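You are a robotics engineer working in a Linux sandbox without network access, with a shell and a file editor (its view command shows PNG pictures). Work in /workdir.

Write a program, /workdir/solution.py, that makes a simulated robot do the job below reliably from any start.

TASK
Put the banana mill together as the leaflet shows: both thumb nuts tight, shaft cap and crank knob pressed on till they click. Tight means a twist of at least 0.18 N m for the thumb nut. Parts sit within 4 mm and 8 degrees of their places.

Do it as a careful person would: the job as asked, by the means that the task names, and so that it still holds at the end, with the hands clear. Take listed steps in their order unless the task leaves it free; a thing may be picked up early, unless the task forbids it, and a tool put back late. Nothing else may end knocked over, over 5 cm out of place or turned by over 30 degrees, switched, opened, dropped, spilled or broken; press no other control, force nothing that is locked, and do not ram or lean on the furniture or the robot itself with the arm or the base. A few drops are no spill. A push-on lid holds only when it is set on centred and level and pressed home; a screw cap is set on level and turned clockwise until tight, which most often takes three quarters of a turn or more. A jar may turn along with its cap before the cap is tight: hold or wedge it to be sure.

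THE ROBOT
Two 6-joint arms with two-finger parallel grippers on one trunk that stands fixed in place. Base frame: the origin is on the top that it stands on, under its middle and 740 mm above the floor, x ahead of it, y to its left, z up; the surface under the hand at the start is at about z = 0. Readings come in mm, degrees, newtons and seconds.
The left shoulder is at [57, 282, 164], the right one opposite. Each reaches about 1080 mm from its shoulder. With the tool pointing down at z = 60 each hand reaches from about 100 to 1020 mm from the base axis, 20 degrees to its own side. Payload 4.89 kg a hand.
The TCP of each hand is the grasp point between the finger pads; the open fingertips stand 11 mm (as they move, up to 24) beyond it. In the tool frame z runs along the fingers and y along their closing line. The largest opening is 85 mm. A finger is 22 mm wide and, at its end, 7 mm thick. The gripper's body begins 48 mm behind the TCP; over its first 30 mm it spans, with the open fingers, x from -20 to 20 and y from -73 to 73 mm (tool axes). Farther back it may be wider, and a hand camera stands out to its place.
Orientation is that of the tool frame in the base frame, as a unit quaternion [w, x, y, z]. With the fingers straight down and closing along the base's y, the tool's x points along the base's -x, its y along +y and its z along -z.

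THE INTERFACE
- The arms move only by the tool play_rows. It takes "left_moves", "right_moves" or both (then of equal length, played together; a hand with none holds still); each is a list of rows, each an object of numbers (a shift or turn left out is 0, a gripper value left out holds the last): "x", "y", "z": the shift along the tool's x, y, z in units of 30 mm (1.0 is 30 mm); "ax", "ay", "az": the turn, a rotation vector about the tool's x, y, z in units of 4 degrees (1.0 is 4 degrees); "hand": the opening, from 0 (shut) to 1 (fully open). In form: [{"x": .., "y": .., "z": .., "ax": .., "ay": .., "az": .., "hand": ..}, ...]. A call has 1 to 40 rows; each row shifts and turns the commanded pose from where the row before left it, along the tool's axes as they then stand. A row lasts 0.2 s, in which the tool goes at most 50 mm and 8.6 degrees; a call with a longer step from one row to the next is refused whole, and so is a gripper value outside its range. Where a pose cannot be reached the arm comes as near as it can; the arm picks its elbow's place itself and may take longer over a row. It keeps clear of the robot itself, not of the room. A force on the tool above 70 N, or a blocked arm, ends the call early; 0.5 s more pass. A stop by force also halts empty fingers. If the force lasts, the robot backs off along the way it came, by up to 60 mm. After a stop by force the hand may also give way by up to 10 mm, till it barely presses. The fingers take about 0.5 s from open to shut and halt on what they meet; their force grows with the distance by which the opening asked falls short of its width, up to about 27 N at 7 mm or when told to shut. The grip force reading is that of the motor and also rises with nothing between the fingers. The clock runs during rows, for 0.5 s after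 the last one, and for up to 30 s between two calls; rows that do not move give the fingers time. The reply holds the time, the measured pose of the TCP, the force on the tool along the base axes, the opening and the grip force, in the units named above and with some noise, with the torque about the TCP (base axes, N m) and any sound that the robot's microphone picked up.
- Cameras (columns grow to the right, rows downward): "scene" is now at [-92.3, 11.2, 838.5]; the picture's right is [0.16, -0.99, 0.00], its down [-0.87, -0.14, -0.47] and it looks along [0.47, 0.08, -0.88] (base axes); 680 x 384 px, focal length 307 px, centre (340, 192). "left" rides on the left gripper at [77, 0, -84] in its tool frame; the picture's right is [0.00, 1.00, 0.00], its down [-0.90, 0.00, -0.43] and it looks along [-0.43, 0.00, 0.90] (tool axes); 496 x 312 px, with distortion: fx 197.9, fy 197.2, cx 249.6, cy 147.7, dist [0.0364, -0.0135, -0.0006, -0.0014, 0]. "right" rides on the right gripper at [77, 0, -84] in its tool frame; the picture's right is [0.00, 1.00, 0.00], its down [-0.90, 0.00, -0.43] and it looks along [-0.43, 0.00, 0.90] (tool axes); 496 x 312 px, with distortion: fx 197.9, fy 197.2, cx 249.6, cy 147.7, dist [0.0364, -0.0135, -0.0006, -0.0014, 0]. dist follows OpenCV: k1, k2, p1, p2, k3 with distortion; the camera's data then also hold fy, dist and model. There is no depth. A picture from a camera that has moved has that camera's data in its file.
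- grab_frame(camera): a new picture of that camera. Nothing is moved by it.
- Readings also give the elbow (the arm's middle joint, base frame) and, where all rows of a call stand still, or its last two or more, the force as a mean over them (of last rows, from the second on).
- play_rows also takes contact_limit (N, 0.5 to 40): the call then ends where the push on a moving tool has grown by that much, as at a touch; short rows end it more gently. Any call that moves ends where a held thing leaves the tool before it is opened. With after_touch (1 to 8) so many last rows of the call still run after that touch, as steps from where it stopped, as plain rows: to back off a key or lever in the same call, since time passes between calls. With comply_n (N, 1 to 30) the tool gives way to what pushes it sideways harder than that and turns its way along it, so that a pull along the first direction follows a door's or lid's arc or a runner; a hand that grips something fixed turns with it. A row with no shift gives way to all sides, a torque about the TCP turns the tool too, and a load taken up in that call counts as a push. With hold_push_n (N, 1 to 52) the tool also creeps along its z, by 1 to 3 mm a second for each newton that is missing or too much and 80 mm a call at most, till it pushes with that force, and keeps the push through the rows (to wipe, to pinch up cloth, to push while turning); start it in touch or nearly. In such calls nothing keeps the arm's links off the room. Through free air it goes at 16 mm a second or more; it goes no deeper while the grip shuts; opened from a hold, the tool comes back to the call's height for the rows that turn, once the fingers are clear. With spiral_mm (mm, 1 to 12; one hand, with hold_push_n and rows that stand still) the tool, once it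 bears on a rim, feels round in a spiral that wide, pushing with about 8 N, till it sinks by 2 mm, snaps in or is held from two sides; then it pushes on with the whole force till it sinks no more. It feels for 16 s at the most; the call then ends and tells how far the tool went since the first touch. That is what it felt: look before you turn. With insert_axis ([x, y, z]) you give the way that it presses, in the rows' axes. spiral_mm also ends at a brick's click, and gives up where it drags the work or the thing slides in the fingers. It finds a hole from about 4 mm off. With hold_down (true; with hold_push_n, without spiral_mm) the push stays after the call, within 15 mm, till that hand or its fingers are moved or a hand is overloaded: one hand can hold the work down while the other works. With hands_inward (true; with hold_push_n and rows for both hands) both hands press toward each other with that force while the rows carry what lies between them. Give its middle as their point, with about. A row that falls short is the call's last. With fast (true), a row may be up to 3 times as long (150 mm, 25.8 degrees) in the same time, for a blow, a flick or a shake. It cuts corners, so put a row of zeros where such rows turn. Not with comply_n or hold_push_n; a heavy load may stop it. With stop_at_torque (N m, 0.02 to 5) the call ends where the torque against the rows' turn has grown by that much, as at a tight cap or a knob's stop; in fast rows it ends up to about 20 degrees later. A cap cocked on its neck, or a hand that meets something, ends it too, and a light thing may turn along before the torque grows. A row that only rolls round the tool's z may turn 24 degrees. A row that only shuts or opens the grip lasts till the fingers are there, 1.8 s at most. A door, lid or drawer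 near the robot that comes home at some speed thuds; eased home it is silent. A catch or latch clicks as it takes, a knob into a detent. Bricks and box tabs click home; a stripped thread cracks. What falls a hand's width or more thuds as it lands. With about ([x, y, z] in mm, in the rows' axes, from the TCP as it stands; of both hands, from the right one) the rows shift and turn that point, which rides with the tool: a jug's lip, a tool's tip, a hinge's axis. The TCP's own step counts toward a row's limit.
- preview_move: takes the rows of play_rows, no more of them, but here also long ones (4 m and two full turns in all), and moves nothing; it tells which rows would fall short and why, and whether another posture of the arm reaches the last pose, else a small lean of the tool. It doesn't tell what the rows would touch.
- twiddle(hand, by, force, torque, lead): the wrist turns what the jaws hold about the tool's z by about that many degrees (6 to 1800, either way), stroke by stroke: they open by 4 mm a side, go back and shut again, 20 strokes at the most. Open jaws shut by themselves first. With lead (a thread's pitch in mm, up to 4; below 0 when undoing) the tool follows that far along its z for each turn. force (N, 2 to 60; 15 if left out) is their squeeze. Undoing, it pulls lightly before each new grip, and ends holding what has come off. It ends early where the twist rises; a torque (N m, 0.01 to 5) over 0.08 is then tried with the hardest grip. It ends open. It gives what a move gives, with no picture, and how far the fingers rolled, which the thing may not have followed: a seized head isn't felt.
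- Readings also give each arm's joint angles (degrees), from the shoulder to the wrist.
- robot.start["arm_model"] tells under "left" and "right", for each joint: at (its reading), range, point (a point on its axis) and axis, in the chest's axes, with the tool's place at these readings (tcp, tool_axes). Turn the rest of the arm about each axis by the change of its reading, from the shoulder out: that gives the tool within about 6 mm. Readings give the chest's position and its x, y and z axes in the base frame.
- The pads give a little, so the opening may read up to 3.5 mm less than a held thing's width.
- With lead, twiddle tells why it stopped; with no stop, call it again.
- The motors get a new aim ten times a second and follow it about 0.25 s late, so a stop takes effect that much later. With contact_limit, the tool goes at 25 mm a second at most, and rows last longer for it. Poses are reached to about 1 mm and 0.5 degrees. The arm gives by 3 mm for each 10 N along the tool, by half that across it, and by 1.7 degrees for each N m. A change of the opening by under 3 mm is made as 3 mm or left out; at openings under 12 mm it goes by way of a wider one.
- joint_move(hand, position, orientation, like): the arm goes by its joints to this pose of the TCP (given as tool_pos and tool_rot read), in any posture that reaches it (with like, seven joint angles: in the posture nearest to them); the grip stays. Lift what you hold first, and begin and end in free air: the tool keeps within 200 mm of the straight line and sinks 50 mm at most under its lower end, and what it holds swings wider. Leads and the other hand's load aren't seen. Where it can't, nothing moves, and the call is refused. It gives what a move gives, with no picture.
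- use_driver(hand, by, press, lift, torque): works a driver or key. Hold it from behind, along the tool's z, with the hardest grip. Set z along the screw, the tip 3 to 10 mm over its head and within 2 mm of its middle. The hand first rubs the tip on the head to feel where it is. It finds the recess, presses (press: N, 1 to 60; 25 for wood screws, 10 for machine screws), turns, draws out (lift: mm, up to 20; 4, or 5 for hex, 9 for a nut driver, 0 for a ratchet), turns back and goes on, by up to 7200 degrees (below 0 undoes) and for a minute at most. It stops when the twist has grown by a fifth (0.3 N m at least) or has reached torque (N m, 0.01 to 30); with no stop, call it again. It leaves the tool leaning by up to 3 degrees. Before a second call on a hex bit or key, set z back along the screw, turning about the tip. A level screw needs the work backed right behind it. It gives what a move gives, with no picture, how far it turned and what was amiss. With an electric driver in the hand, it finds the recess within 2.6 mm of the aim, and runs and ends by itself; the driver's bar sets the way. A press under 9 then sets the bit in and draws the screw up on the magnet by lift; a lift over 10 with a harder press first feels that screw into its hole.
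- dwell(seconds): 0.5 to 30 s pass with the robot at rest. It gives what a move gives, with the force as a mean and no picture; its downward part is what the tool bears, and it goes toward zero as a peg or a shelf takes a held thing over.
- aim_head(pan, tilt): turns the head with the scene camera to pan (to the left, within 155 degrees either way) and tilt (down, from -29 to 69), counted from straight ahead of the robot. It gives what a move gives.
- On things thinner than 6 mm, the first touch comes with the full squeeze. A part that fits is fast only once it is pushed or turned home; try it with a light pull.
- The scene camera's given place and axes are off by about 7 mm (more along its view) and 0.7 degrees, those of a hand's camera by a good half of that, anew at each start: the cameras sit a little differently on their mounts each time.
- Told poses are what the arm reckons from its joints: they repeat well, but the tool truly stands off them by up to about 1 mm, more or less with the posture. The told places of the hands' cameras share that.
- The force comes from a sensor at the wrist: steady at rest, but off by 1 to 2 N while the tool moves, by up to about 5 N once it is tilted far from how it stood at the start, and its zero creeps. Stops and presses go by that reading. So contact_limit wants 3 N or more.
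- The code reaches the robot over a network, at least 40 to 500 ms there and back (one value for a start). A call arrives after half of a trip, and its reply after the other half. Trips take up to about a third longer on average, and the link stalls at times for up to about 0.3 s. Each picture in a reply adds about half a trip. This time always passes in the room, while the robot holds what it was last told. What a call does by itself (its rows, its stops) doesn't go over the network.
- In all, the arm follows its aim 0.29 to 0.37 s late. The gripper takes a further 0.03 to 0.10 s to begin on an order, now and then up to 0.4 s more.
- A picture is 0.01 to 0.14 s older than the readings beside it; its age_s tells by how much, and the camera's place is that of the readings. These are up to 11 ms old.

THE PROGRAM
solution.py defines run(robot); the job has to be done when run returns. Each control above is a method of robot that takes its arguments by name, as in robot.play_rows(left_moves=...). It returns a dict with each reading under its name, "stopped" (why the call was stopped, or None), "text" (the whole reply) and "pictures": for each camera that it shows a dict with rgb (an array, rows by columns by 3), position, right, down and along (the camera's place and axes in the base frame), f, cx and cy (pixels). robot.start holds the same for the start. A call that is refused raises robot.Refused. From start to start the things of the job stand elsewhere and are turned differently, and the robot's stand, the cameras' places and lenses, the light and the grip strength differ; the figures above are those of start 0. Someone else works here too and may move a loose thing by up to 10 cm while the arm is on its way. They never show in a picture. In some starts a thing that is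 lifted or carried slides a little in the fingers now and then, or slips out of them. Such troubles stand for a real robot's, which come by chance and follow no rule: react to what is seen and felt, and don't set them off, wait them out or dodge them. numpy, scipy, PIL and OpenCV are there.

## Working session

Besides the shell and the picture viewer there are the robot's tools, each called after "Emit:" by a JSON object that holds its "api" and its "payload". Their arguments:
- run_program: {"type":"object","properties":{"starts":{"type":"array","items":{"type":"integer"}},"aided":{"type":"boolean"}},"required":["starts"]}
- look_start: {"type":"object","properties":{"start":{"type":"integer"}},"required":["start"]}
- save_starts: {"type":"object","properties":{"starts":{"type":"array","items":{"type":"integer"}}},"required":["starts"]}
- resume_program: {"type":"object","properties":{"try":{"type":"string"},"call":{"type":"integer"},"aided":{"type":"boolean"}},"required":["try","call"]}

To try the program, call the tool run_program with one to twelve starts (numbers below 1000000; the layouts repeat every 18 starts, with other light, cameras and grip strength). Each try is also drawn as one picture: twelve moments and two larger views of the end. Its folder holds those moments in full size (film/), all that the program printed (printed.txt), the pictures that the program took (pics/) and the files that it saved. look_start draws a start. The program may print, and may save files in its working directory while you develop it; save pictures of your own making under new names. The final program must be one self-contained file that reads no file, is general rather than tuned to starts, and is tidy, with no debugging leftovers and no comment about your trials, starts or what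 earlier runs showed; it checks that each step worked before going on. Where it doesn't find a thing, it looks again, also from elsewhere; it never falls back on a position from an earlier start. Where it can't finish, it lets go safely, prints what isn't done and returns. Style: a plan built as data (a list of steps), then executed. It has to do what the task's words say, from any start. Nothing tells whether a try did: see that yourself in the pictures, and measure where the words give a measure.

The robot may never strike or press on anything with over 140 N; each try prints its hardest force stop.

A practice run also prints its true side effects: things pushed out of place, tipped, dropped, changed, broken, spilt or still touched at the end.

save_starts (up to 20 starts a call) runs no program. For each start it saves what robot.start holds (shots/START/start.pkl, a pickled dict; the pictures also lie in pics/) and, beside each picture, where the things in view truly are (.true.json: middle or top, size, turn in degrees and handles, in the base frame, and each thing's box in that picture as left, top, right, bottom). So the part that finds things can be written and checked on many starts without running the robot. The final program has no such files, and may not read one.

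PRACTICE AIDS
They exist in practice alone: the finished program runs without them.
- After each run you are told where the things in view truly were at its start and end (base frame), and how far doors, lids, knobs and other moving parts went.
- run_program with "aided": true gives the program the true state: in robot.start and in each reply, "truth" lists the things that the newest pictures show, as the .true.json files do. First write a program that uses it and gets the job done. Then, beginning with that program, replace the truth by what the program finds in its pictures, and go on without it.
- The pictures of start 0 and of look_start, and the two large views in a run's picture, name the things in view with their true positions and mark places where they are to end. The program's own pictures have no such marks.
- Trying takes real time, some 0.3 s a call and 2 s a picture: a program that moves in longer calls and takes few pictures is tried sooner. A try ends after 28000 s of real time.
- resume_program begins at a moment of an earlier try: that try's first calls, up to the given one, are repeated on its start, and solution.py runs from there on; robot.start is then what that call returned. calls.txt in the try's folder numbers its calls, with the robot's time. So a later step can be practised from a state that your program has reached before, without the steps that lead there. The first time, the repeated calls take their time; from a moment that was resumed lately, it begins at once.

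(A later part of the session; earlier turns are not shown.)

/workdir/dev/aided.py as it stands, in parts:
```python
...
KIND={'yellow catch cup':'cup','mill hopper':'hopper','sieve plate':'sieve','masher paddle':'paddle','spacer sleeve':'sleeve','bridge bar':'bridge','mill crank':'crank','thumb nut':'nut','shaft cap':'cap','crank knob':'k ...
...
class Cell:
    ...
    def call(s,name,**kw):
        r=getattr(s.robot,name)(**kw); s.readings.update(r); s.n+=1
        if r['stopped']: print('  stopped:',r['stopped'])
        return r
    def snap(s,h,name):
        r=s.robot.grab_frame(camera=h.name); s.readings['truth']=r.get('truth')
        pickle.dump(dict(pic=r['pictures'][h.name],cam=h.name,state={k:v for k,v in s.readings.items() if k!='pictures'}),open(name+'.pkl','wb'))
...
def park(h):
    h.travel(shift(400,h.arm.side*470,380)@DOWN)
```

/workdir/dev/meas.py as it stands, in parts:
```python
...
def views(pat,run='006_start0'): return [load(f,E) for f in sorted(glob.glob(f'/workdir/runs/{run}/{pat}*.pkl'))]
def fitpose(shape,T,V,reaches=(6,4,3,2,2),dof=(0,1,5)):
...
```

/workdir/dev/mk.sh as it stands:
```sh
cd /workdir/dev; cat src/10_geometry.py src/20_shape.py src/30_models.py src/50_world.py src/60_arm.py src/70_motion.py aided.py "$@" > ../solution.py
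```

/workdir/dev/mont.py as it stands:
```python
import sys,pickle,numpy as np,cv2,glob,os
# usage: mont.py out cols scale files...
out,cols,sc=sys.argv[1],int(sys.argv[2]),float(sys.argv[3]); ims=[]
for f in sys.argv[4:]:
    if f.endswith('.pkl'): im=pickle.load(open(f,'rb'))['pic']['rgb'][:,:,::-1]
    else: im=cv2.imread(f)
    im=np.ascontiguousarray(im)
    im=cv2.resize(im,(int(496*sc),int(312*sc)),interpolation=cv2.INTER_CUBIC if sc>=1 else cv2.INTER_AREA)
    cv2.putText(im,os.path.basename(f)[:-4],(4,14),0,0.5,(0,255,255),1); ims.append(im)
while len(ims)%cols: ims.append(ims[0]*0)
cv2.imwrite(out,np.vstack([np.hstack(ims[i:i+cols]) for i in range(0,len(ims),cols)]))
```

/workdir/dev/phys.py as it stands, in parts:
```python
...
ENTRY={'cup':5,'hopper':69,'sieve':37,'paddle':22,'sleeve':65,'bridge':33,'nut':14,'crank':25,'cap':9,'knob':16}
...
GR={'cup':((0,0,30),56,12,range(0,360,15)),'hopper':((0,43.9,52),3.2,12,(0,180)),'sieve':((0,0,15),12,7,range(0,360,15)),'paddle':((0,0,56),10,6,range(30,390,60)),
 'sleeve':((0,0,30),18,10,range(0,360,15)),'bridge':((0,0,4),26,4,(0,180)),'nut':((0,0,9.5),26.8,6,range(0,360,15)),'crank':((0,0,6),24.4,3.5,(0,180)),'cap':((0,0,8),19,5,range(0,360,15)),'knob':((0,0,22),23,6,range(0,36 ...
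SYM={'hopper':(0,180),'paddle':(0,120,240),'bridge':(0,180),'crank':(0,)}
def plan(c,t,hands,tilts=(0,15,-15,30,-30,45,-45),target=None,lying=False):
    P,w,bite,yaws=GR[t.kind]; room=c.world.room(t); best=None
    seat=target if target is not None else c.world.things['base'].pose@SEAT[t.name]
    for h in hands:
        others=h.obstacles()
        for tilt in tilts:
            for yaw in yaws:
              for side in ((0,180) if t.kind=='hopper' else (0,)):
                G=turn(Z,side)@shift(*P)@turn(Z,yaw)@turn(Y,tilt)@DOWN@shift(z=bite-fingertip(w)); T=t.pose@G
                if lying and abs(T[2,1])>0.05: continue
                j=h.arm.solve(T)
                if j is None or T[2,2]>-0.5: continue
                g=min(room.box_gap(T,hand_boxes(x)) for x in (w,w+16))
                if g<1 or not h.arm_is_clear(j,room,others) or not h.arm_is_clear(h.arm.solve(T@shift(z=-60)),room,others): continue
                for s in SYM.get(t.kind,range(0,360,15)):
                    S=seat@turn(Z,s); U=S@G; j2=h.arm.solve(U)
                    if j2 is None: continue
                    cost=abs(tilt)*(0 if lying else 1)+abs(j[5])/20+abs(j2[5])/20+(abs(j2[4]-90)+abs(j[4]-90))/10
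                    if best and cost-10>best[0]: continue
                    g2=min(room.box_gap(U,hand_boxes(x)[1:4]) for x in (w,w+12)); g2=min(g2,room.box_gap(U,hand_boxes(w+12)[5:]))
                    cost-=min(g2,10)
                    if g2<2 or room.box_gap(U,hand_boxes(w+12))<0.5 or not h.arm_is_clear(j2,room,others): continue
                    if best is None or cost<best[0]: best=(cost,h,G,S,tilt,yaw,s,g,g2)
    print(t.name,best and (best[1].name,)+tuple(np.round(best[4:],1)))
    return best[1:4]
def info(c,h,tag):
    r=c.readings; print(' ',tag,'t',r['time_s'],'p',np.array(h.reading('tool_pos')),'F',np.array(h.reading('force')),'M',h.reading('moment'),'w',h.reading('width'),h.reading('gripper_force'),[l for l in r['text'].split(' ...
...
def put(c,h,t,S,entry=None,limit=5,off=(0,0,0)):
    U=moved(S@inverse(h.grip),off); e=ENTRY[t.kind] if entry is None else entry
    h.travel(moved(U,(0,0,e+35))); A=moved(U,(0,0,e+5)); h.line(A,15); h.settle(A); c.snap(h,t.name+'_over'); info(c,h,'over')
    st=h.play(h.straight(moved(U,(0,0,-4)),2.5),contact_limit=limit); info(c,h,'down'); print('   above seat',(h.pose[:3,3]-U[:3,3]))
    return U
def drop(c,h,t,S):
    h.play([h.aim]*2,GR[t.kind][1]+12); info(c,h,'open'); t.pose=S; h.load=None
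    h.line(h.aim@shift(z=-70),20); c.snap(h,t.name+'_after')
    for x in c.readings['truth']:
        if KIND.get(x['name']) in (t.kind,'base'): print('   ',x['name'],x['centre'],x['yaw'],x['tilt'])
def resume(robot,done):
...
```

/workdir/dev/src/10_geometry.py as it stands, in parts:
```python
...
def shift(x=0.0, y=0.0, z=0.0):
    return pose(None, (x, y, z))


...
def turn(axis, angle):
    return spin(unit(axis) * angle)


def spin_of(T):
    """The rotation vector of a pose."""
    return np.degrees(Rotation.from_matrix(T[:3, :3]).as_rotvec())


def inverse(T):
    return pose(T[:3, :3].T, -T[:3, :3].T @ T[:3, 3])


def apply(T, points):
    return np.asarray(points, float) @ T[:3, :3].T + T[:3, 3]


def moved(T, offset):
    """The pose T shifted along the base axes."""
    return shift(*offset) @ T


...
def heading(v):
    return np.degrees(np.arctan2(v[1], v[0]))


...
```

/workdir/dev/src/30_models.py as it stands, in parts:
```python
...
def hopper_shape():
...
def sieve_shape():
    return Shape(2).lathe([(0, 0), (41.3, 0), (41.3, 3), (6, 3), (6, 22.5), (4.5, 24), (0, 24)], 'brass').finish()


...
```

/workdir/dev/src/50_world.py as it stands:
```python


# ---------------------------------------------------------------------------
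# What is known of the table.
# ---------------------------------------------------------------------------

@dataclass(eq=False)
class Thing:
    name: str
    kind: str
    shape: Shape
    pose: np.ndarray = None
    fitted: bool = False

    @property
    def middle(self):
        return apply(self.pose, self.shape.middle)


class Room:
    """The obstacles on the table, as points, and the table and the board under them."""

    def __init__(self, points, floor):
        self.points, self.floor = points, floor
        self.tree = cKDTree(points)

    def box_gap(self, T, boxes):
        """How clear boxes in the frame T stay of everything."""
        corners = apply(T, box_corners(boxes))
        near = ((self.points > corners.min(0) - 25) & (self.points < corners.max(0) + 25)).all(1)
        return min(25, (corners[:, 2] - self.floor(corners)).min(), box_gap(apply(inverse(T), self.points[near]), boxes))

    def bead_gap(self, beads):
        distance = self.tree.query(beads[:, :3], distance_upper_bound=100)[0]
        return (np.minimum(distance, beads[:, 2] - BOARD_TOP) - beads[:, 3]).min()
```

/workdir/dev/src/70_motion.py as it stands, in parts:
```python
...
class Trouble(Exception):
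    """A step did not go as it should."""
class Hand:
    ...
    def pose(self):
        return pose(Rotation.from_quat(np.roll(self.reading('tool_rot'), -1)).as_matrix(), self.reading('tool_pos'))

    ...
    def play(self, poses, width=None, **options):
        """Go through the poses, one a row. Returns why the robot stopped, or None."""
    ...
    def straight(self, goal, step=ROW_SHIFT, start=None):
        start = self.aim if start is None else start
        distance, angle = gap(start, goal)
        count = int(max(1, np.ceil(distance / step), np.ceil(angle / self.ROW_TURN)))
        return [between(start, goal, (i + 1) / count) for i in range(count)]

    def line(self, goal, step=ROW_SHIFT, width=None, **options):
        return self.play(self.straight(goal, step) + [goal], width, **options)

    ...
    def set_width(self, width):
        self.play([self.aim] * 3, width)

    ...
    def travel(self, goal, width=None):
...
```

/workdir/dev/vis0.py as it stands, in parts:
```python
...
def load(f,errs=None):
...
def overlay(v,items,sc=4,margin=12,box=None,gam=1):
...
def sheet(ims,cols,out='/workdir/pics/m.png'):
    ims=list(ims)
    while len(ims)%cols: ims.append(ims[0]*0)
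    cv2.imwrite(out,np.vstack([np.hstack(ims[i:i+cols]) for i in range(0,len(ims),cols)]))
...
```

View /workdir/runs/007_start0/film.png

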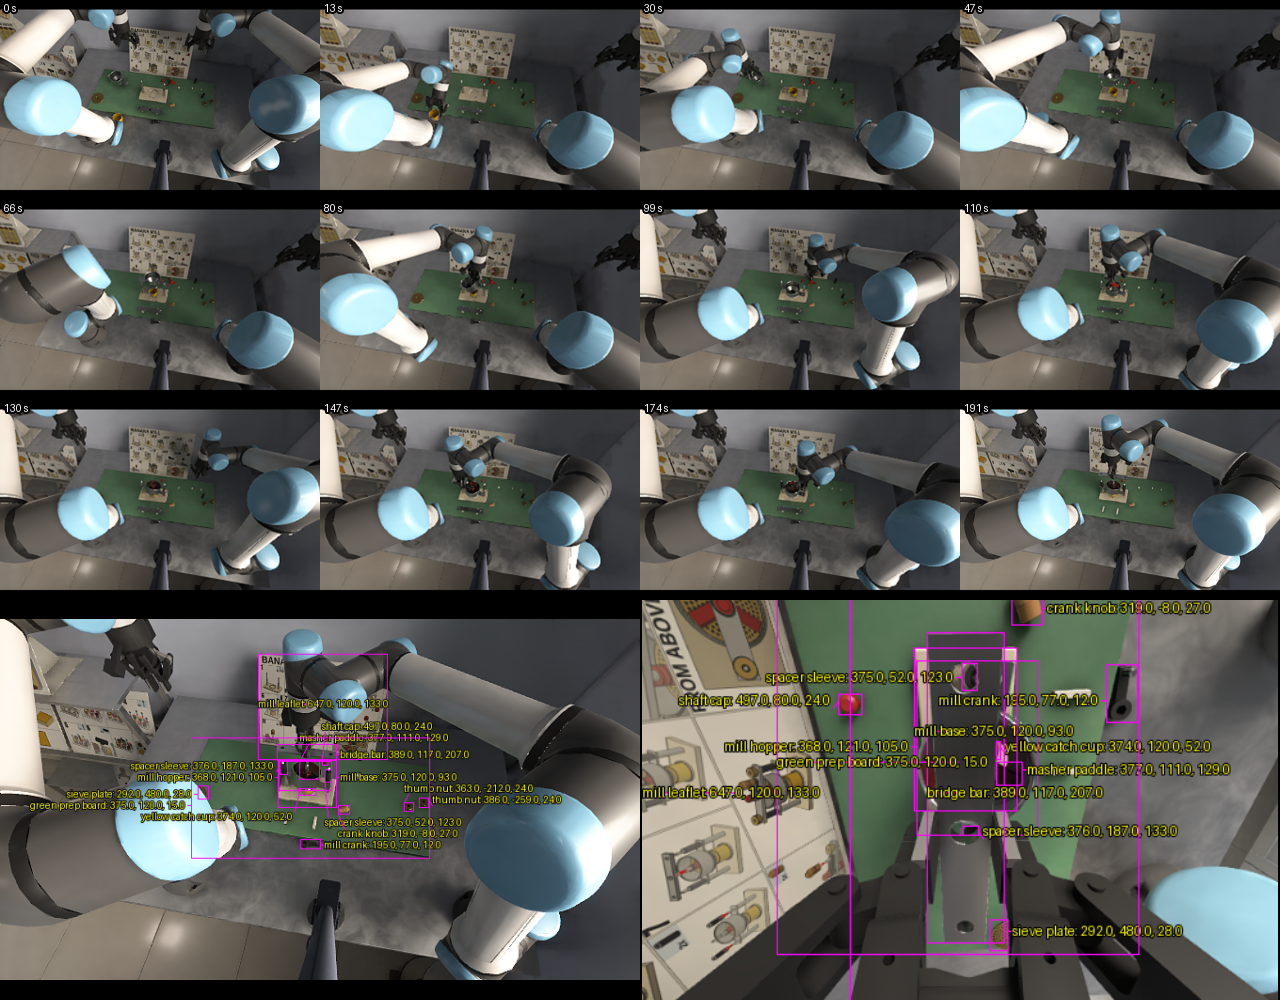

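```bash
cd /workdir; python3 dev/mont.py pics/m.png 3 1.1 runs/007_start0/{cup_held,cup_over,cup_after,hopper_hover,hopper_held,hopper_over,hopper_after,sieve_hover,sieve_held,paddle_over,sleeve_over,bridge_held}.pkl
```

```text
(no output)
```

View /workdir/pics/m.png

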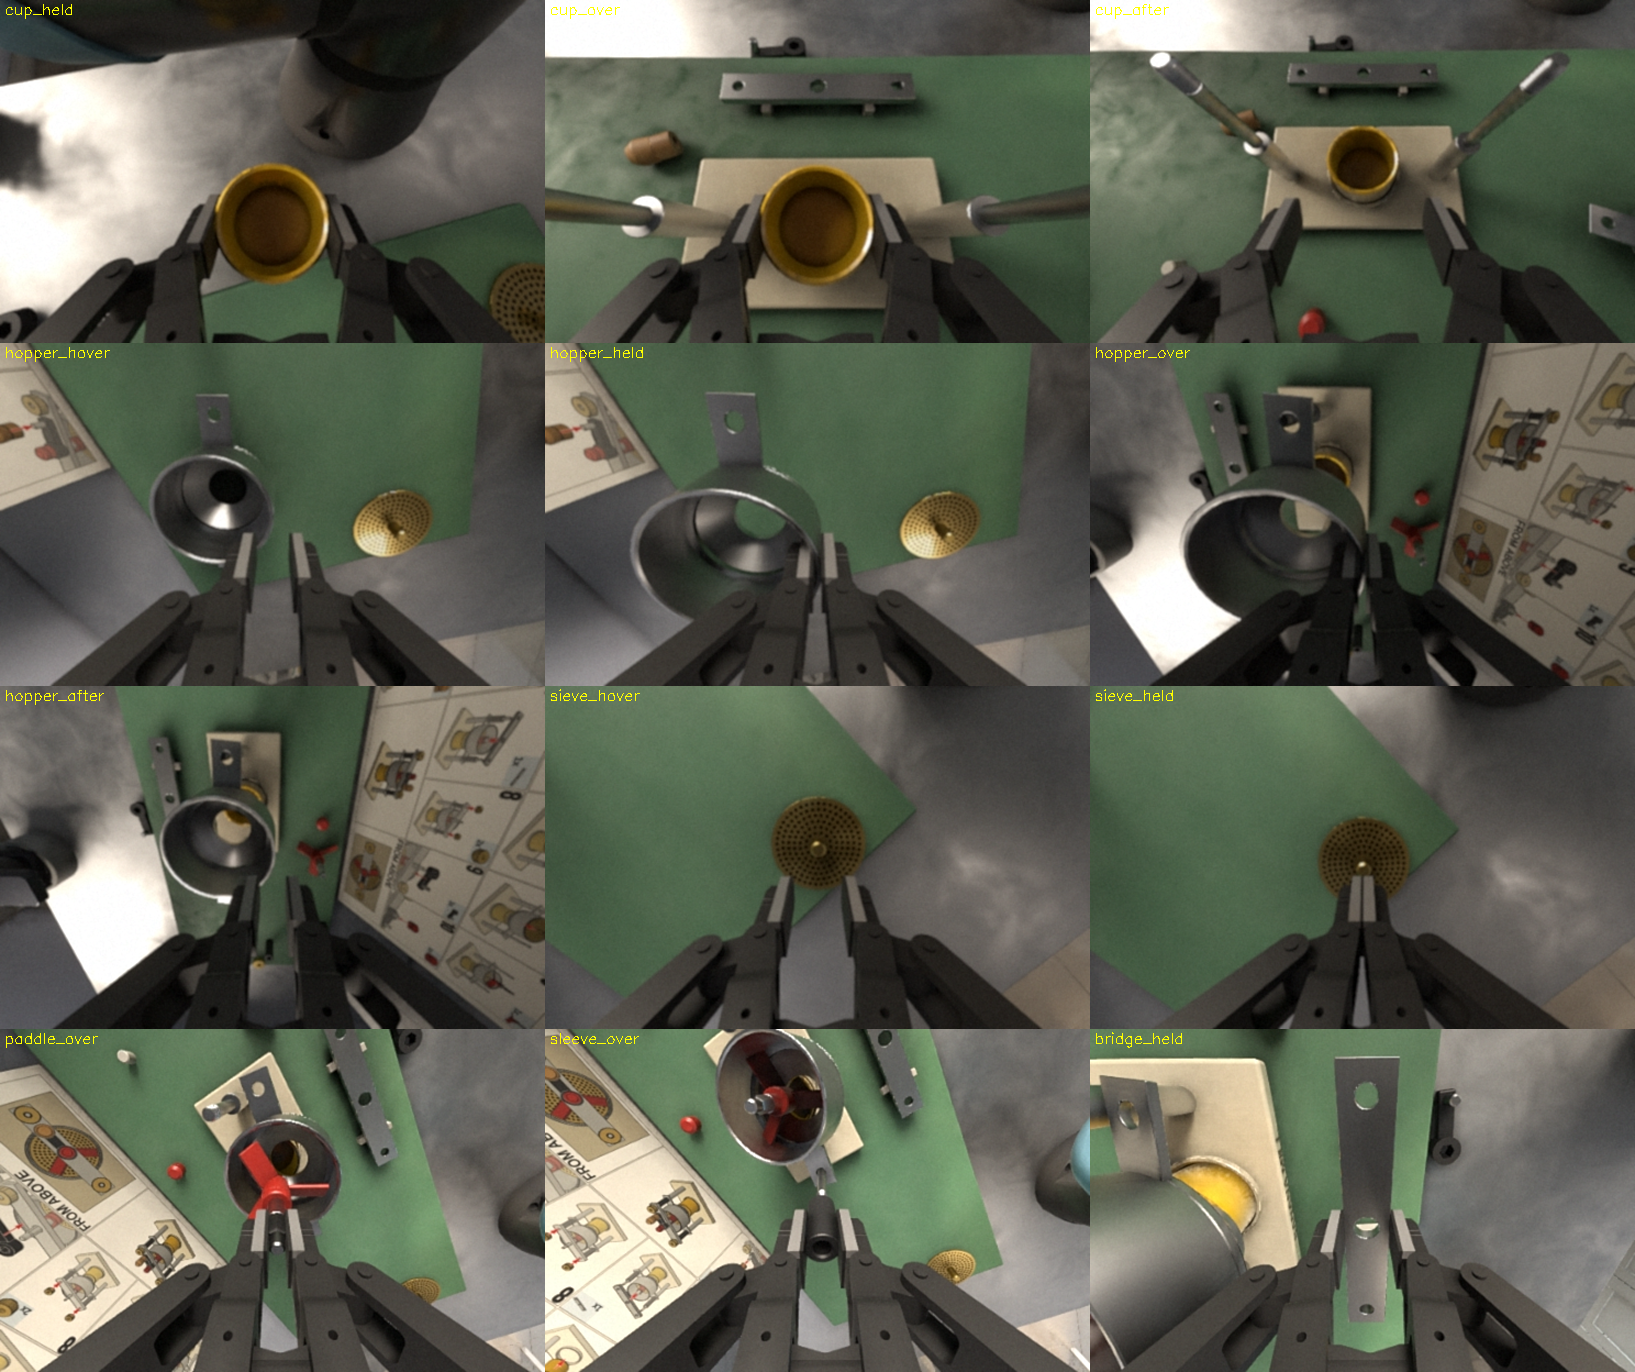

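```bash
cd /workdir/dev; cat >> meas.py <<'EOF'
MOUNT=pickle.load(open('/workdir/dev/mount0.pkl','rb'))
def views2(pat,run):
    V=views(pat,run)
    for v in V: v.told=v.tools[v.cam]@MOUNT[v.cam]; v.err=np.eye(4)
    return V
EOF
cat > t1.py <<'EOF'
exec(open('meas.py').read())
s=hopper_shape(); ims=[]
v0,=views2('hopper_hover','007_start0'); T=fitpose(s,shift(443.2,381.65,16)@turn(Z,-108.6),[v0]); print(T[:3,3],heading(T[:3,0]))
G=inverse(v0.tools['left']@shift(z=60))@T; print(G[:3,3],spin_of(G))
for n in ('held','over'):
    v,=views2('hopper_'+n,'007_start0'); H=v.tools['left']
    T=fitpose(s,H@G,[v],reaches=(10,8,6,4,3,2,2),dof=range(6)); G2=inverse(H)@T; print(n,G2[:3,3]-G[:3,3],spin_of(inverse(G)@G2))
    ims.append(overlay(v,[(s,T)],700,gam=0.7))
s=sieve_shape()
for n in ('hover','held'):
    v,=views2('sieve_'+n,'007_start0'); T=fitpose(s,shift(292.3,480,16),[v],dof=(0,1)); print(T[:3,3])
sheet(ims,2)
EOF
python3 t1.py; grep -n "" ../runs/007_start0/calls.txt | sed -n 1,60p | cut -c1-150
```

```text
[442.91 381.44  16.  ] -108.73826068547164
[  0.72 -45.07  65.01] [-179.88   -0.94    0.36]
held [-0.65  1.88  0.28] [-0.6   0.17 -0.45]
over [-1.05  1.35  2.69] [-0.12 -0.43  2.89]
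[292.35 480.3   16.  ]
[292.2  480.59  16.  ]
1:1 3.5 s play_rows
2:2 6.9 s play_rows
3:3 7.0 s grab_frame
4:4 8.7 s play_rows
5:5 10.0 s play_rows
6:6 11.5 s play_rows
7:7 12.7 s dwell
8:8 12.7 s grab_frame
9:9 16.5 s play_rows
10:10 17.8 s play_rows
11:11 18.9 s play_rows
12:12 19.9 s play_rows
13:13 21.0 s play_rows
14:14 22.1 s play_rows
15:15 22.2 s grab_frame
16:16 24.1 s play_rows
17:17 25.3 s play_rows
18:18 27.0 s play_rows
19:19 27.1 s grab_frame
20:20 30.5 s play_rows
21:21 30.6 s grab_frame
22:22 32.1 s play_rows
23:23 33.2 s play_rows
24:24 34.3 s play_rows
25:25 35.4 s play_rows
26:26 36.4 s play_rows
27:27 37.7 s play_rows
28:28 39.4 s play_rows
29:29 40.6 s dwell
30:30 40.6 s grab_frame
31:31 46.8 s play_rows
32:32 48.1 s play_rows
33:33 49.2 s play_rows
34:34 50.3 s play_rows
35:35 50.3 s grab_frame
36:36 51.7 s play_rows
37:37 53.2 s play_rows
38:38 54.9 s play_rows
39:39 55.0 s grab_frame
40:40 59.6 s play_rows
41:41 59.7 s grab_frame
42:42 61.2 s play_rows
43:43 62.3 s play_rows
44:44 63.4 s play_rows
45:45 64.5 s play_rows
46:46 65.6 s play_rows
47:47 66.9 s play_rows
48:48 68.4 s play_rows
49:49 69.6 s dwell
50:50 69.7 s grab_frame
51:51 74.0 s play_rows
52:52 75.3 s play_rows
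53:53 76.4 s play_rows
54:54 77.5 s play_rows
55:55 78.6 s play_rows
56:56 79.6 s play_rows
57:57 79.6 s grab_frame
58:58 80.8 s play_rows
59:59 82.1 s play_rows
60:60 83.8 s play_rows
```

View /workdir/pics/m.png

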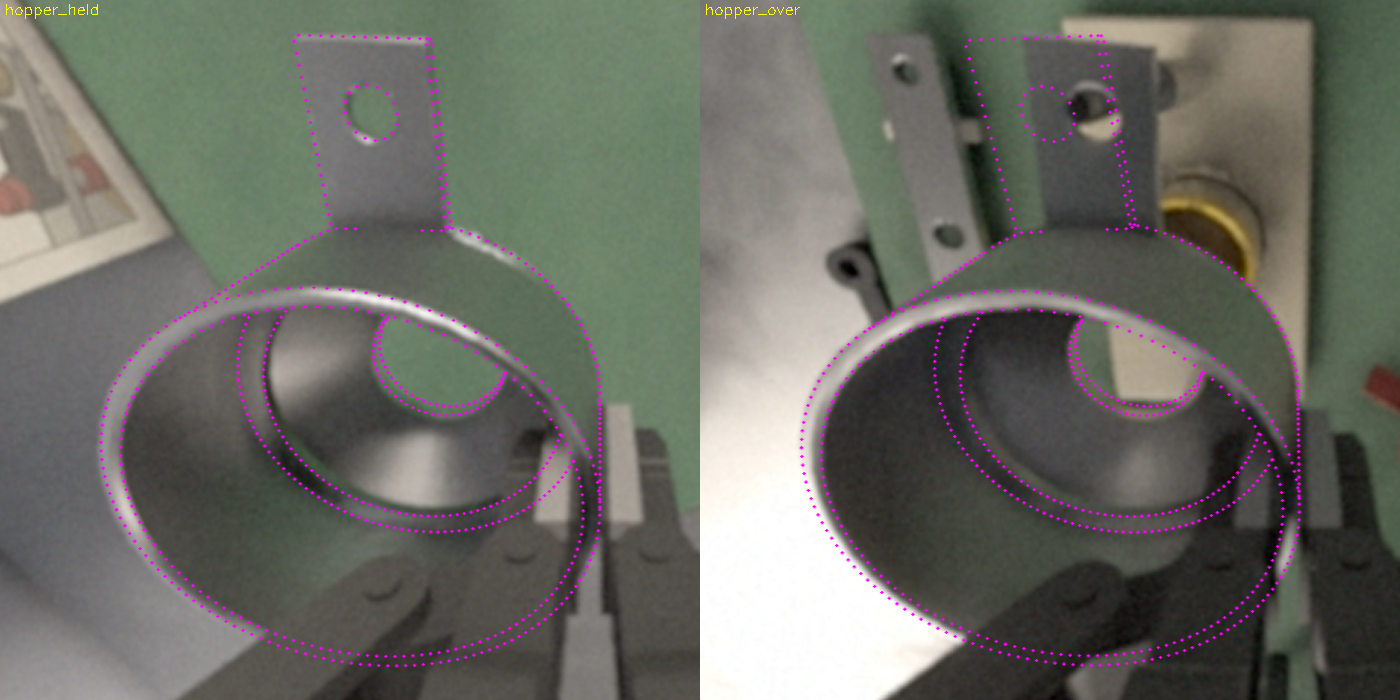

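```bash
cd /workdir/dev; cat >> phys.py <<'EOF'
def truth_pose(c,t,near):
    xs=[x for x in c.readings['truth'] or [] if KIND.get(x['name'])==t.kind]
    if not xs: return None
    x=min(xs,key=lambda x:np.linalg.norm(np.array(x['centre'])-apply(near,t.shape.middle)))
    yaw=x['yaw'] if t.kind in SYM else heading(near[:3,0])
    mid=np.array([6.5,0,37]) if t.kind=='paddle' else t.shape.middle
    print('   truth',x['centre'],x['yaw'],x['tilt'])
    if t.kind=='knob': return moved(near,np.array(x['centre'])-apply(near,mid))
    return shift(*x['centre'])@turn(Z,yaw)@shift(*-mid)
def settle(h,goal):
    for i in range(3):
        e=goal[:3,3]-h.pose[:3,3]; print('     err',e,spin_of(goal@inverse(h.pose)))
        if np.hypot(*e[:2])<0.45 or i==2: return
        h.aim=h.pose; h.line(goal)
def pick(c,h,t,G):
    w=GR[t.kind][1]
    for k in range(3):
        T=t.pose@G
        h.travel(T@shift(z=-60),w+14); c.snap(h,t.name+'_hover'); h.line(T,20); settle(h,T); info(c,h,'at')
        h.play([h.aim]*2,0); info(c,h,'shut'); h.load,h.grip=t,inverse(h.pose)@t.pose
        st=h.line(moved(h.aim,(0,0,60)),15); c.snap(h,t.name+'_held')
        if not st and h.width>w-3.5: return
        h.load=None; h.set_width(w+14); t.pose=truth_pose(c,t,t.pose)
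def put(c,h,t,S,entry=None,limit=5,extra=-4,spiral=True):
    U=S@inverse(h.grip); e=ENTRY[t.kind] if entry is None else entry
    h.travel(moved(U,(0,0,e+35))); A=moved(U,(0,0,e+8)); h.line(A,15); c.snap(h,t.name+'_over')
    P=truth_pose(c,t,h.pose@h.grip); d=inverse(h.pose@h.grip)@P; print('   slid',d[:3,3],spin_of(d))
    if np.linalg.norm(d[:3,3])>1.3 or abs(spin_of(d)[2])>1: h.grip=inverse(h.pose)@P; U=S@inverse(h.grip)
    A=moved(U,(0,0,e+4)); h.line(A); settle(h,A); info(c,h,'over'); c.snap(h,t.name+'_over2')
    st=h.play(h.straight(moved(U,(0,0,extra)),3),contact_limit=limit); info(c,h,'down'); print('   above seat',(h.pose[:3,3]-U[:3,3]))
    if spiral and h.pose[2,3]-U[2,3]>e-3:
        c.snap(h,t.name+'_stuck')
        h.play([h.aim]*3,hold_push_n=8,spiral_mm=4,insert_axis=[float(x) for x in -h.aim[2,:3]]); print([l for l in c.readings['text'].split('\n') if not l.startswith(('left','right','chest','head'))]); print('   above seat',(h.pose[:3,3]-U[:3,3]))
        if h.pose[2,3]-U[2,3]>3:
            h.play(h.straight(moved(h.aim,(0,0,U[2,3]+extra-h.aim[2,3])),3),contact_limit=limit);  print('   above seat',(h.pose[:3,3]-U[:3,3]))
        if h.pose[2,3]-U[2,3]>e-3: raise Trouble('stuck')
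    return U
EOF
cat > e6.py <<'EOF'
def run(robot):
    c,th,L,R=resume(robot,['cup'])
    for n in ('hopper','sieve'):
        t=th[n]; h,G,S=plan(c,t,[L]); pick(c,h,t,G); put(c,h,t,S); drop(c,h,t,S)
    park(L)
    for n in ('paddle','sleeve','sleeve2','bridge'):
        t=th[n]; h,G,S=plan(c,t,[R],**({'tilts':(30,-30)} if n=='bridge' else {})); pick(c,h,t,G); put(c,h,t,S); drop(c,h,t,S)
EOF
sed -i "s/print(t.name,best and (best\[1\].name,)+tuple(np.round(best\[4:\],1)))/print(t.name,best and (best[1].name,np.array(best[4:])))/" phys.py; sh mk.sh phys.py e6.py
```

```text
(no output)
```

Emit:
{"api": "resume_program", "payload": {"try": "007_start0", "call": 18, "aided": true}}

```text
start 0: the program ran to its end; ended at 190 s after 114 calls; force stops 0; side effects: none; picture: runs/008_start0/film.png
truly, at the start (base frame, mm): yellow catch cup middle [175.0, 304.0, 20.0], turned 131.0 degrees; mill hopper middle [443.0, 382.0, 48.0], turned -109.0 degrees; sieve plate middle [292.0, 480.0, 28.0], turned 73.0 degrees; masher paddle middle [492.0, 14.0, 53.0], turned -93.0 degrees; spacer sleeve middle [522.0, -147.0, 38.0], turned 131.0 degrees; spacer sleeve middle [410.0, -200.0, 38.0], turned -175.0 degrees; bridge bar middle [260.0, 120.0, 30.0], turned -90.0 degrees; mill crank middle [195.0, 77.0, 12.0], turned -84.0 degrees; thumb nut middle [386.0, -259.0, 24.0], turned -164.0 degrees; thumb nut middle [363.0, -212.0, 24.0], turned -112.0 degrees; shaft cap middle [497.0, 80.0, 24.0], turned -16.0 degrees; crank knob middle [315.0, -10.0, 27.0], turned 113.0 degrees; mill leaflet middle [647.0, 120.0, 133.0], turned -90.0 degrees; mill base middle [375.0, 120.0, 93.0], turned -90.0 degrees; green prep board middle [375.0, 120.0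, 15.0], turned -90.0 degrees
truly, at the end (base frame, mm): yellow catch cup middle [375.0, 120.0, 52.0], turned 148.0 degrees; mill hopper middle [375.0, 119.0, 109.0], turned 90.0 degrees; sieve plate middle [375.0, 119.0, 115.0], turned -14.0 degrees; masher paddle middle [374.0, 112.0, 143.0], turned -90.0 degrees; spacer sleeve middle [376.0, 188.0, 127.0], turned 179.0 degrees; spacer sleeve middle [375.0, 53.0, 127.0], turned -139.0 degrees; bridge bar middle [375.0, 119.0, 152.0], turned -90.0 degrees; mill crank middle [195.0, 77.0, 12.0], turned -84.0 degrees; thumb nut middle [386.0, -259.0, 24.0], turned -164.0 degrees; thumb nut middle [363.0, -212.0, 24.0], turned -112.0 degrees; shaft cap middle [497.0, 80.0, 24.0], turned -16.0 degrees; crank knob middle [319.0, -8.0, 27.0], turned 36.0 degrees; mill base middle [375.0, 120.0, 93.0], turned -90.0 degrees; green prep board middle [375.0, 120.0, 15.0], turned -90.0 degrees; mill leaflet middle [647.0, 120.0, 133.0], turned -90.0 degrees
1.3 p [375.6 188.5 149.5] F [ 0.6 -0.7  0.5] M [0.06, 0.13, 0.02] w 17.2 27.1 []
   above seat [0.6 0.4 0.6]
  open t 142.6 p [375.6 188.5 149.5] F [ 1.2 -0.6  0. ] M [0.07, 0.17, 0.01] w 30.0 0.0 []
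    spacer sleeve [376.0, 188.0, 127.0] 179.0 0
    spacer sleeve [410.0, -200.0, 38.0] -175.0 0
    mill base [375.0, 120.0, 93.0] -90.0 0
sleeve2 ('right', array([  0.,  15., 135.,  20.,   3.]))
     err [ 1.6  0.1 -0.5] [ 0.1 -0.1  0.1]
     err [-0.5 -0.1  0.5] [ 0.1 -0.1  0.2]
     err [-0.5 -0.1  0.4] [ 0.1 -0.1  0.2]
  at t 153.8 p [ 410.9 -199.7   59.8] F [ 0.2 -0.1 -0.5] M [-0.01, 0.02, 0.02] w 33.1 0.1 []
  shut t 155.1 p [ 410.2 -199.7   60.2] F [0.1 0.2 0.5] M [-0.04, 0.06, 0.02] w 17.6 27.0 []
   truth [374.0, 51.0, 200.0] -131.0 1
   slid [-1.1 -0.2 -0.2] [-0.1  0.3 -0. ]
     err [-0.   0.4 -0.7] [-0.3  0.1 -0.1]
  over t 161.8 p [374.5  51.3 218.9] F [ 0.   0.2 -0.2] M [-0.06, 0.0, 0.02] w 17.6 26.5 []
  stopped: stopped in row 17 (right hand): the force on the tool changed by as much as was asked; the commanded pose now lies on the row's line, as far along as the tool got
  down t 165.8 p [374.4  52.  177.3] F [ 0.7 -0.2 -0.9] M [0.0, -0.03, 0.0] w 17.6 26.4 []
   above seat [-0.1  0.3 28.1]
  open t 167.1 p [373.6  52.  177.1] F [ 0.  -0.3 -0.5] M [0.03, 0.0, 0.01] w 29.6 0.2 []
    spacer sleeve [376.0, 188.0, 127.0] 179.0 0
    spacer sleeve [375.0, 53.0, 127.0] -139.0 0
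    mill base [375.0, 120.0, 93.0] -90.0 0
bridge ('right', array([-30., 180.,   0.,   5.,  13.]))
     err [ 0.9  0.5 -0.3] [ 0.  -0.   0.2]
     err [ 0.1 -0.5 -0.3] [ 0.  -0.   0.2]
     err [-0.1  0.3 -0.3] [ 0.  -0.1 -0.4]
  at t 175.6 p [260.1 109.8  47.5] F [ 0.9  1.3 -0.1] M [-0.18, 0.1, 0.06] w 40.8 0.1 []
  shut t 176.9 p [260.3 109.7  47.1] F [0.9 1.  0.3] M [-0.25, 0.11, 0.06] w 26.0 26.6 []
   truth [375.0, 120.0, 193.0] -90.0 0
   slid [-0.1  0.3 -0.2] [-0.  0. -0.]
     err [-0.2 -0.1  0.4] [0. 0. 0.]
  over t 183.5 p [375.2 109.6 205.7] F [ 0.8  1.3 -0.7] M [-0.21, 0.11, 0.07] w 26.0 26.5 []
  stopped: stopped in row 13 (right hand): the force on the tool changed by as much as was asked; the commanded pose now lies on the row's line, as far along as the tool got
  down t 186.8 p [375.4 109.4 174.5] F [ 1.4  0.8 -0.8] M [-0.15, 0.15, 0.09] w 26.0 26.3 []
   above seat [ 0.4 -0.1  5.4]
  open t 188.1 p [375.4 109.4 174.5] F [1.  1.2 0.3] M [-0.18, 0.12, 0.06] w 38.7 0.0 []
    bridge bar [375.0, 119.0, 152.0] -90.0 0
    mill base [375.0, 120.0, 93.0] -90.0 0
```

```bash
cd /workdir; grep -v "stopped in row.*changed by" runs/008_start0/printed.txt | head -88 | cut -c1-330; python3 dev/mont.py pics/m.png 3 1.1 runs/008_start0/{hopper_over2,hopper_after,sieve_over2,sieve_after,paddle_over2,paddle_after,sleeve_over2,sleeve_after,sleeve2_after,bridge_hover,bridge_over2,bridge_after}.pkl
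```

```text
hopper ('left', array([  0,   0, 180,  25,  25]))
     err [ 1.   0.1 -0.6] [-0.2 -0.3 -0.3]
     err [ 0.4 -0.1 -0.6] [-0.2 -0.3  0.2]
  at t 32.9 p [401.2 395.8  80.8] F [-0.7  0.4  0.3] M [-0.03, -0.12, 0.01] w 17.2 0.1 []
  shut t 34.2 p [401.1 395.8  80.8] F [0.1 0.8 0.4] M [-0.04, 0.02, 0.02] w 4.4 24.1 []
   truth [374.0, 120.0, 182.0] 86.0 1
   slid [-0.2 -0.8 -3.1] [ 0.3  0.2 -3.9]
     err [ 1.2 -0.3 -0.5] [0.  0.  0.4]
     err [ 0.3 -0.6  0.1] [-0.   0.2 -0.1]
     err [-0.1  0.5  0. ] [-0.   0.2 -0.1]
  over t 46.9 p [417.9 122.2 217.2] F [ 0.   0.3 -1.5] M [0.0, -0.08, 0.01] w 4.0 24.4 []
  down t 52.9 p [418.4 122.3 145.2] F [ 0.   0.7 -1.1] M [-0.08, -0.07, 0.0] w 4.0 24.2 []
   above seat [ 0.6 -0.4  1. ]
  open t 54.4 p [418.4 122.3 145.2] F [0.1 0.5 0.1] M [-0.06, 0.0, -0.01] w 14.8 0.2 []
    mill hopper [375.0, 119.0, 109.0] 90.0 0
    mill base [375.0, 120.0, 93.0] -90.0 0
sieve ('left', array([15. , 45. ,  0. ,  5.4,  9. ]))
     err [ 0.6 -0.7  0.1] [-0.  -0.2  0.2]
     err [-0.7  0.3 -0.3] [-0.  -0.2  0.2]
     err [-0.6  0.3 -0.2] [ 0.  -0.2 -0.3]
  at t 64.6 p [296.1 482.9  47.9] F [1.  1.2 0.2] M [-0.12, 0.12, 0.03] w 26.0 0.1 []
  shut t 65.9 p [296.1 482.9  47.9] F [ 1.3  0.8 -0.1] M [-0.09, 0.17, 0.01] w 12.0 26.6 []
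  stopped: stopped in row 5 (left hand): the held thing left the tool; the commanded pose is now the measured one
   truth [292.0, 481.0, 28.0] 77.0 0
     err [0.3 0.3 0.2] [ 0.  -0.2 -0.3]
  at t 71.9 p [294.9 483.9  47.5] F [2.2 1.  0.8] M [-0.08, 0.28, 0.0] w 26.0 0.1 []
  shut t 73.2 p [295.  483.9  47.5] F [2.8 1.2 0.7] M [-0.1, 0.37, -0.02] w 11.6 26.5 []
   truth [375.0, 119.0, 160.0] -14.0 0
   slid [ 0.2  0.3 -0.3] [0.1 0.1 0. ]
     err [ 0.   0.3 -0.2] [ 0.1 -0.1  0.1]
  over t 81.8 p [377.6 116.5 176.2] F [ 0.6  1.8 -0.3] M [-0.24, 0.05, 0.1] w 11.6 26.5 []
  down t 85.7 p [377.5 116.8 134.6] F [ 0.3  1.5 -0.1] M [-0.16, 0.01, 0.08] w 11.6 26.9 []
   above seat [-0.1  0.  -0.4]
  open t 87.0 p [377.5 116.8 134.6] F [ 0.2  1.6 -0.3] M [-0.2, 0.03, 0.09] w 24.1 0.1 []
    sieve plate [375.0, 119.0, 115.0] -14.0 0
    mill base [375.0, 120.0, 93.0] -90.0 0
paddle ('right', array([  0, 150,   0,  25,  25]))
     err [ 1.3 -0.4 -0.2] [ 0.1  0.1 -0.3]
     err [ 0.3  0.6 -0.2] [0.1 0.1 0.2]
     err [-0.6 -0.5 -0. ] [0.1 0.1 0.2]
  at t 100.5 p [493.   20.9  90.3] F [ 0.1 -0.2 -0.1] M [0.01, 0.01, 0.01] w 24.1 0.1 []
  shut t 101.8 p [493.   20.8  90.3] F [ 0.2  0.3 -0.3] M [-0.04, 0.04, -0.01] w 10.0 26.5 []
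   truth [375.0, 113.0, 174.0] -90.0 0
   slid [ 0.7 -0.4  0.4] [ 0.2 -0.1  0.1]
     err [-0.6 -0.2 -0.8] [-0.1 -0.2  0.1]
     err [-0.8 -0.3  0.2] [-0.1 -0.2  0.1]
     err [ 0.4 -0.1  0.5] [0.3 0.3 0.1]
  over t 110.9 p [374.9 120.3 206.3] F [ 0.4 -0.2 -0.9] M [0.02, 0.05, 0.01] w 10.0 27.0 []
  down t 113.8 p [375.  119.8 180.4] F [0.8 0.3 0.2] M [0.01, 0.1, 0.01] w 10.0 26.4 []
   above seat [-0.3 -0.4 -0.4]
  open t 115.1 p [375.  119.8 180.4] F [ 0.8  0.3 -0.4] M [-0.05, 0.13, 0.01] w 22.0 0.1 []
    masher paddle [374.0, 112.0, 143.0] -90.0 0
    mill base [375.0, 120.0, 93.0] -90.0 0
sleeve ('right', array([  0. , 240. , 270. ,  20.6,   3. ]))
     err [-0.2 -0.9  1.5] [-0.3 -0.4  0.1]
     err [-0.4  0.   0.5] [0.2 0.3 0.1]
  at t 124.4 p [ 522.4 -147.    60.4] F [-0.3  0.  -0.8] M [-0.02, -0.04, 0.0] w 32.0 0.1 []
  shut t 125.7 p [ 522.4 -147.    60.5] F [ 0.4 -0.1 -0.2] M [0.0, 0.04, 0.0] w 17.2 26.9 []
   truth [373.0, 188.0, 198.0] 180.0 1
   slid [ 0.3 -0.1 -0.6] [-0.1 -0.3  0. ]
     err [ 1.8 -0.2  1.3] [ 0.1  0.3 -0.3]
     err [0.4 0.6 0.2] [ 0.3 -0.2  0.3]
     err [-0.4 -0.2 -0.4] [-0.4  0.3 -0.3]
  over t 135.4 p [375.4 188.3 218.3] F [ 0.4 -0.2 -1.2] M [0.0, 0.06, 0.0] w 17.2 27.0 []
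  down t 141.3 p [375.6 188.5 149.5] F [ 0.6 -0.7  0.5] M [0.06, 0.13, 0.02] w 17.2 27.1 []
   above seat [0.6 0.4 0.6]
  open t 142.6 p [375.6 188.5 149.5] F [ 1.2 -0.6  0. ] M [0.07, 0.17, 0.01] w 30.0 0.0 []
    spacer sleeve [376.0, 188.0, 127.0] 179.0 0
    spacer sleeve [410.0, -200.0, 38.0] -175.0 0
    mill base [375.0, 120.0, 93.0] -90.0 0
sleeve2 ('right', array([  0.,  15., 135.,  20.,   3.]))
     err [ 1.6  0.1 -0.5] [ 0.1 -0.1  0.1]
     err [-0.5 -0.1  0.5] [ 0.1 -0.1  0.2]
     err [-0.5 -0.1  0.4] [ 0.1 -0.1  0.2]
  at t 153.8 p [ 410.9 -199.7   59.8] F [ 0.2 -0.1 -0.5] M [-0.01, 0.02, 0.02] w 33.1 0.1 []
  shut t 155.1 p [ 410.2 -199.7   60.2] F [0.1 0.2 0.5] M [-0.04, 0.06, 0.02] w 17.6 27.0 []
   truth [374.0, 51.0, 200.0] -131.0 1
   slid [-1.1 -0.2 -0.2] [-0.1  0.3 -0. ]
     err [-0.   0.4 -0.7] [-0.3  0.1 -0.1]
  over t 161.8 p [374.5  51.3 218.9] F [ 0.   0.2 -0.2] M [-0.06, 0.0, 0.02] w 17.6 26.5 []
  down t 165.8 p [374.4  52.  177.3] F [ 0.7 -0.2 -0.9] M [0.0, -0.03, 0.0] w 17.6 26.4 []
   above seat [-0.1  0.3 28.1]
  open t 167.1 p [373.6  52.  177.1] F [ 0.  -0.3 -0.5] M [0.03, 0.0, 0.01] w 29.6 0.2 []
    spacer sleeve [376.0, 188.0, 127.0] 179.0 0
    spacer sleeve [375.0, 53.0, 127.0] -139.0 0
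    mill base [375.0, 120.0, 93.0] -90.0 0
bridge ('right', array([-30., 180.,   0.,   5.,  13.]))
     err [ 0.9  0.5 -0.3] [ 0.  -0.   0.2]
```

View /workdir/pics/m.png

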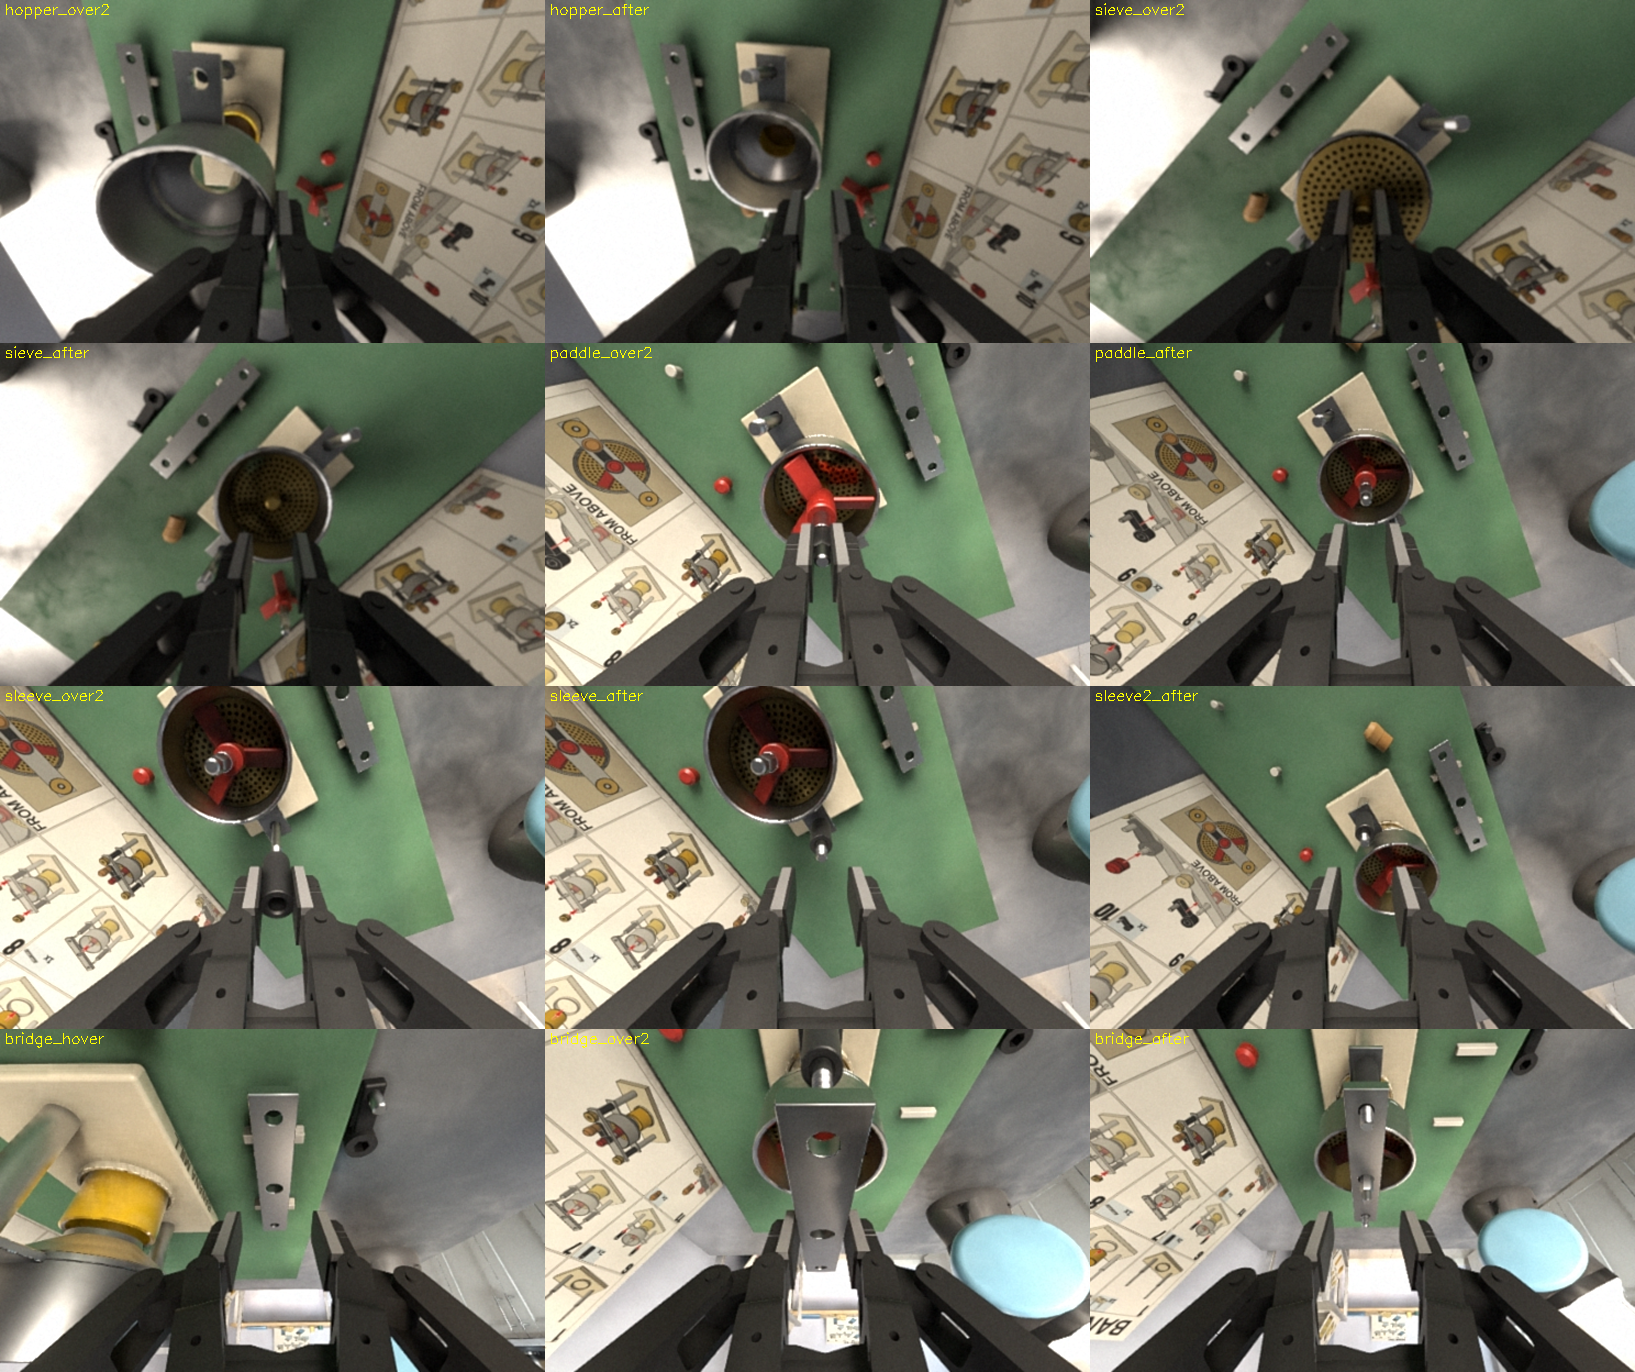

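```bash
cd /workdir/dev; cat >> phys.py <<'EOF'
def txt(c): print('   TXT',[l for l in c.readings['text'].split('\n') if not l.startswith(('left','right','chest','head','truth','time_s'))])
EOF
cat > e7.py <<'EOF'
def run(robot):
    c,th,L,R=resume(robot,['cup','hopper','sieve','paddle','sleeve','sleeve2','bridge'])
    th['base'].pose=shift(375,119.5,16)@turn(Z,-90)
    for n in ('nut','nut2'):
        t=th[n]; h,G,S=plan(c,t,[R],tilts=(0,)); pick(c,h,t,G); U=put(c,h,t,S,spiral=False,limit=4)
        if h.pose[2,3]-U[2,3]>12:
            h.play([h.aim]*3,hold_push_n=6,spiral_mm=3); txt(c); print('   above seat',(h.pose[:3,3]-U[:3,3]))
        c.snap(h,n+'_set'); truth_pose(c,t,S)
        for k in range(4):
            r=c.call('twiddle',hand='right',by=1800,force=20,torque=0.28,lead=1.25); txt(c); info(c,h,'tw'); h.aim=h.pose
            print({k:v for k,v in r.items() if not k.startswith(('left','right','chest','head','truth','text','pictures'))})
            c.snap(h,n+'_tw%d'%k); truth_pose(c,t,S)
            if 'tight' in r['text'] or 'twist' in r['text'] or r['stopped']: break
        drop(c,h,t,S)
EOF
sh mk.sh phys.py e7.py; tail -2 ../runs/008_start0/calls.txt
```

```text
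131 189.8 s play_rows
132 189.8 s grab_frame
```

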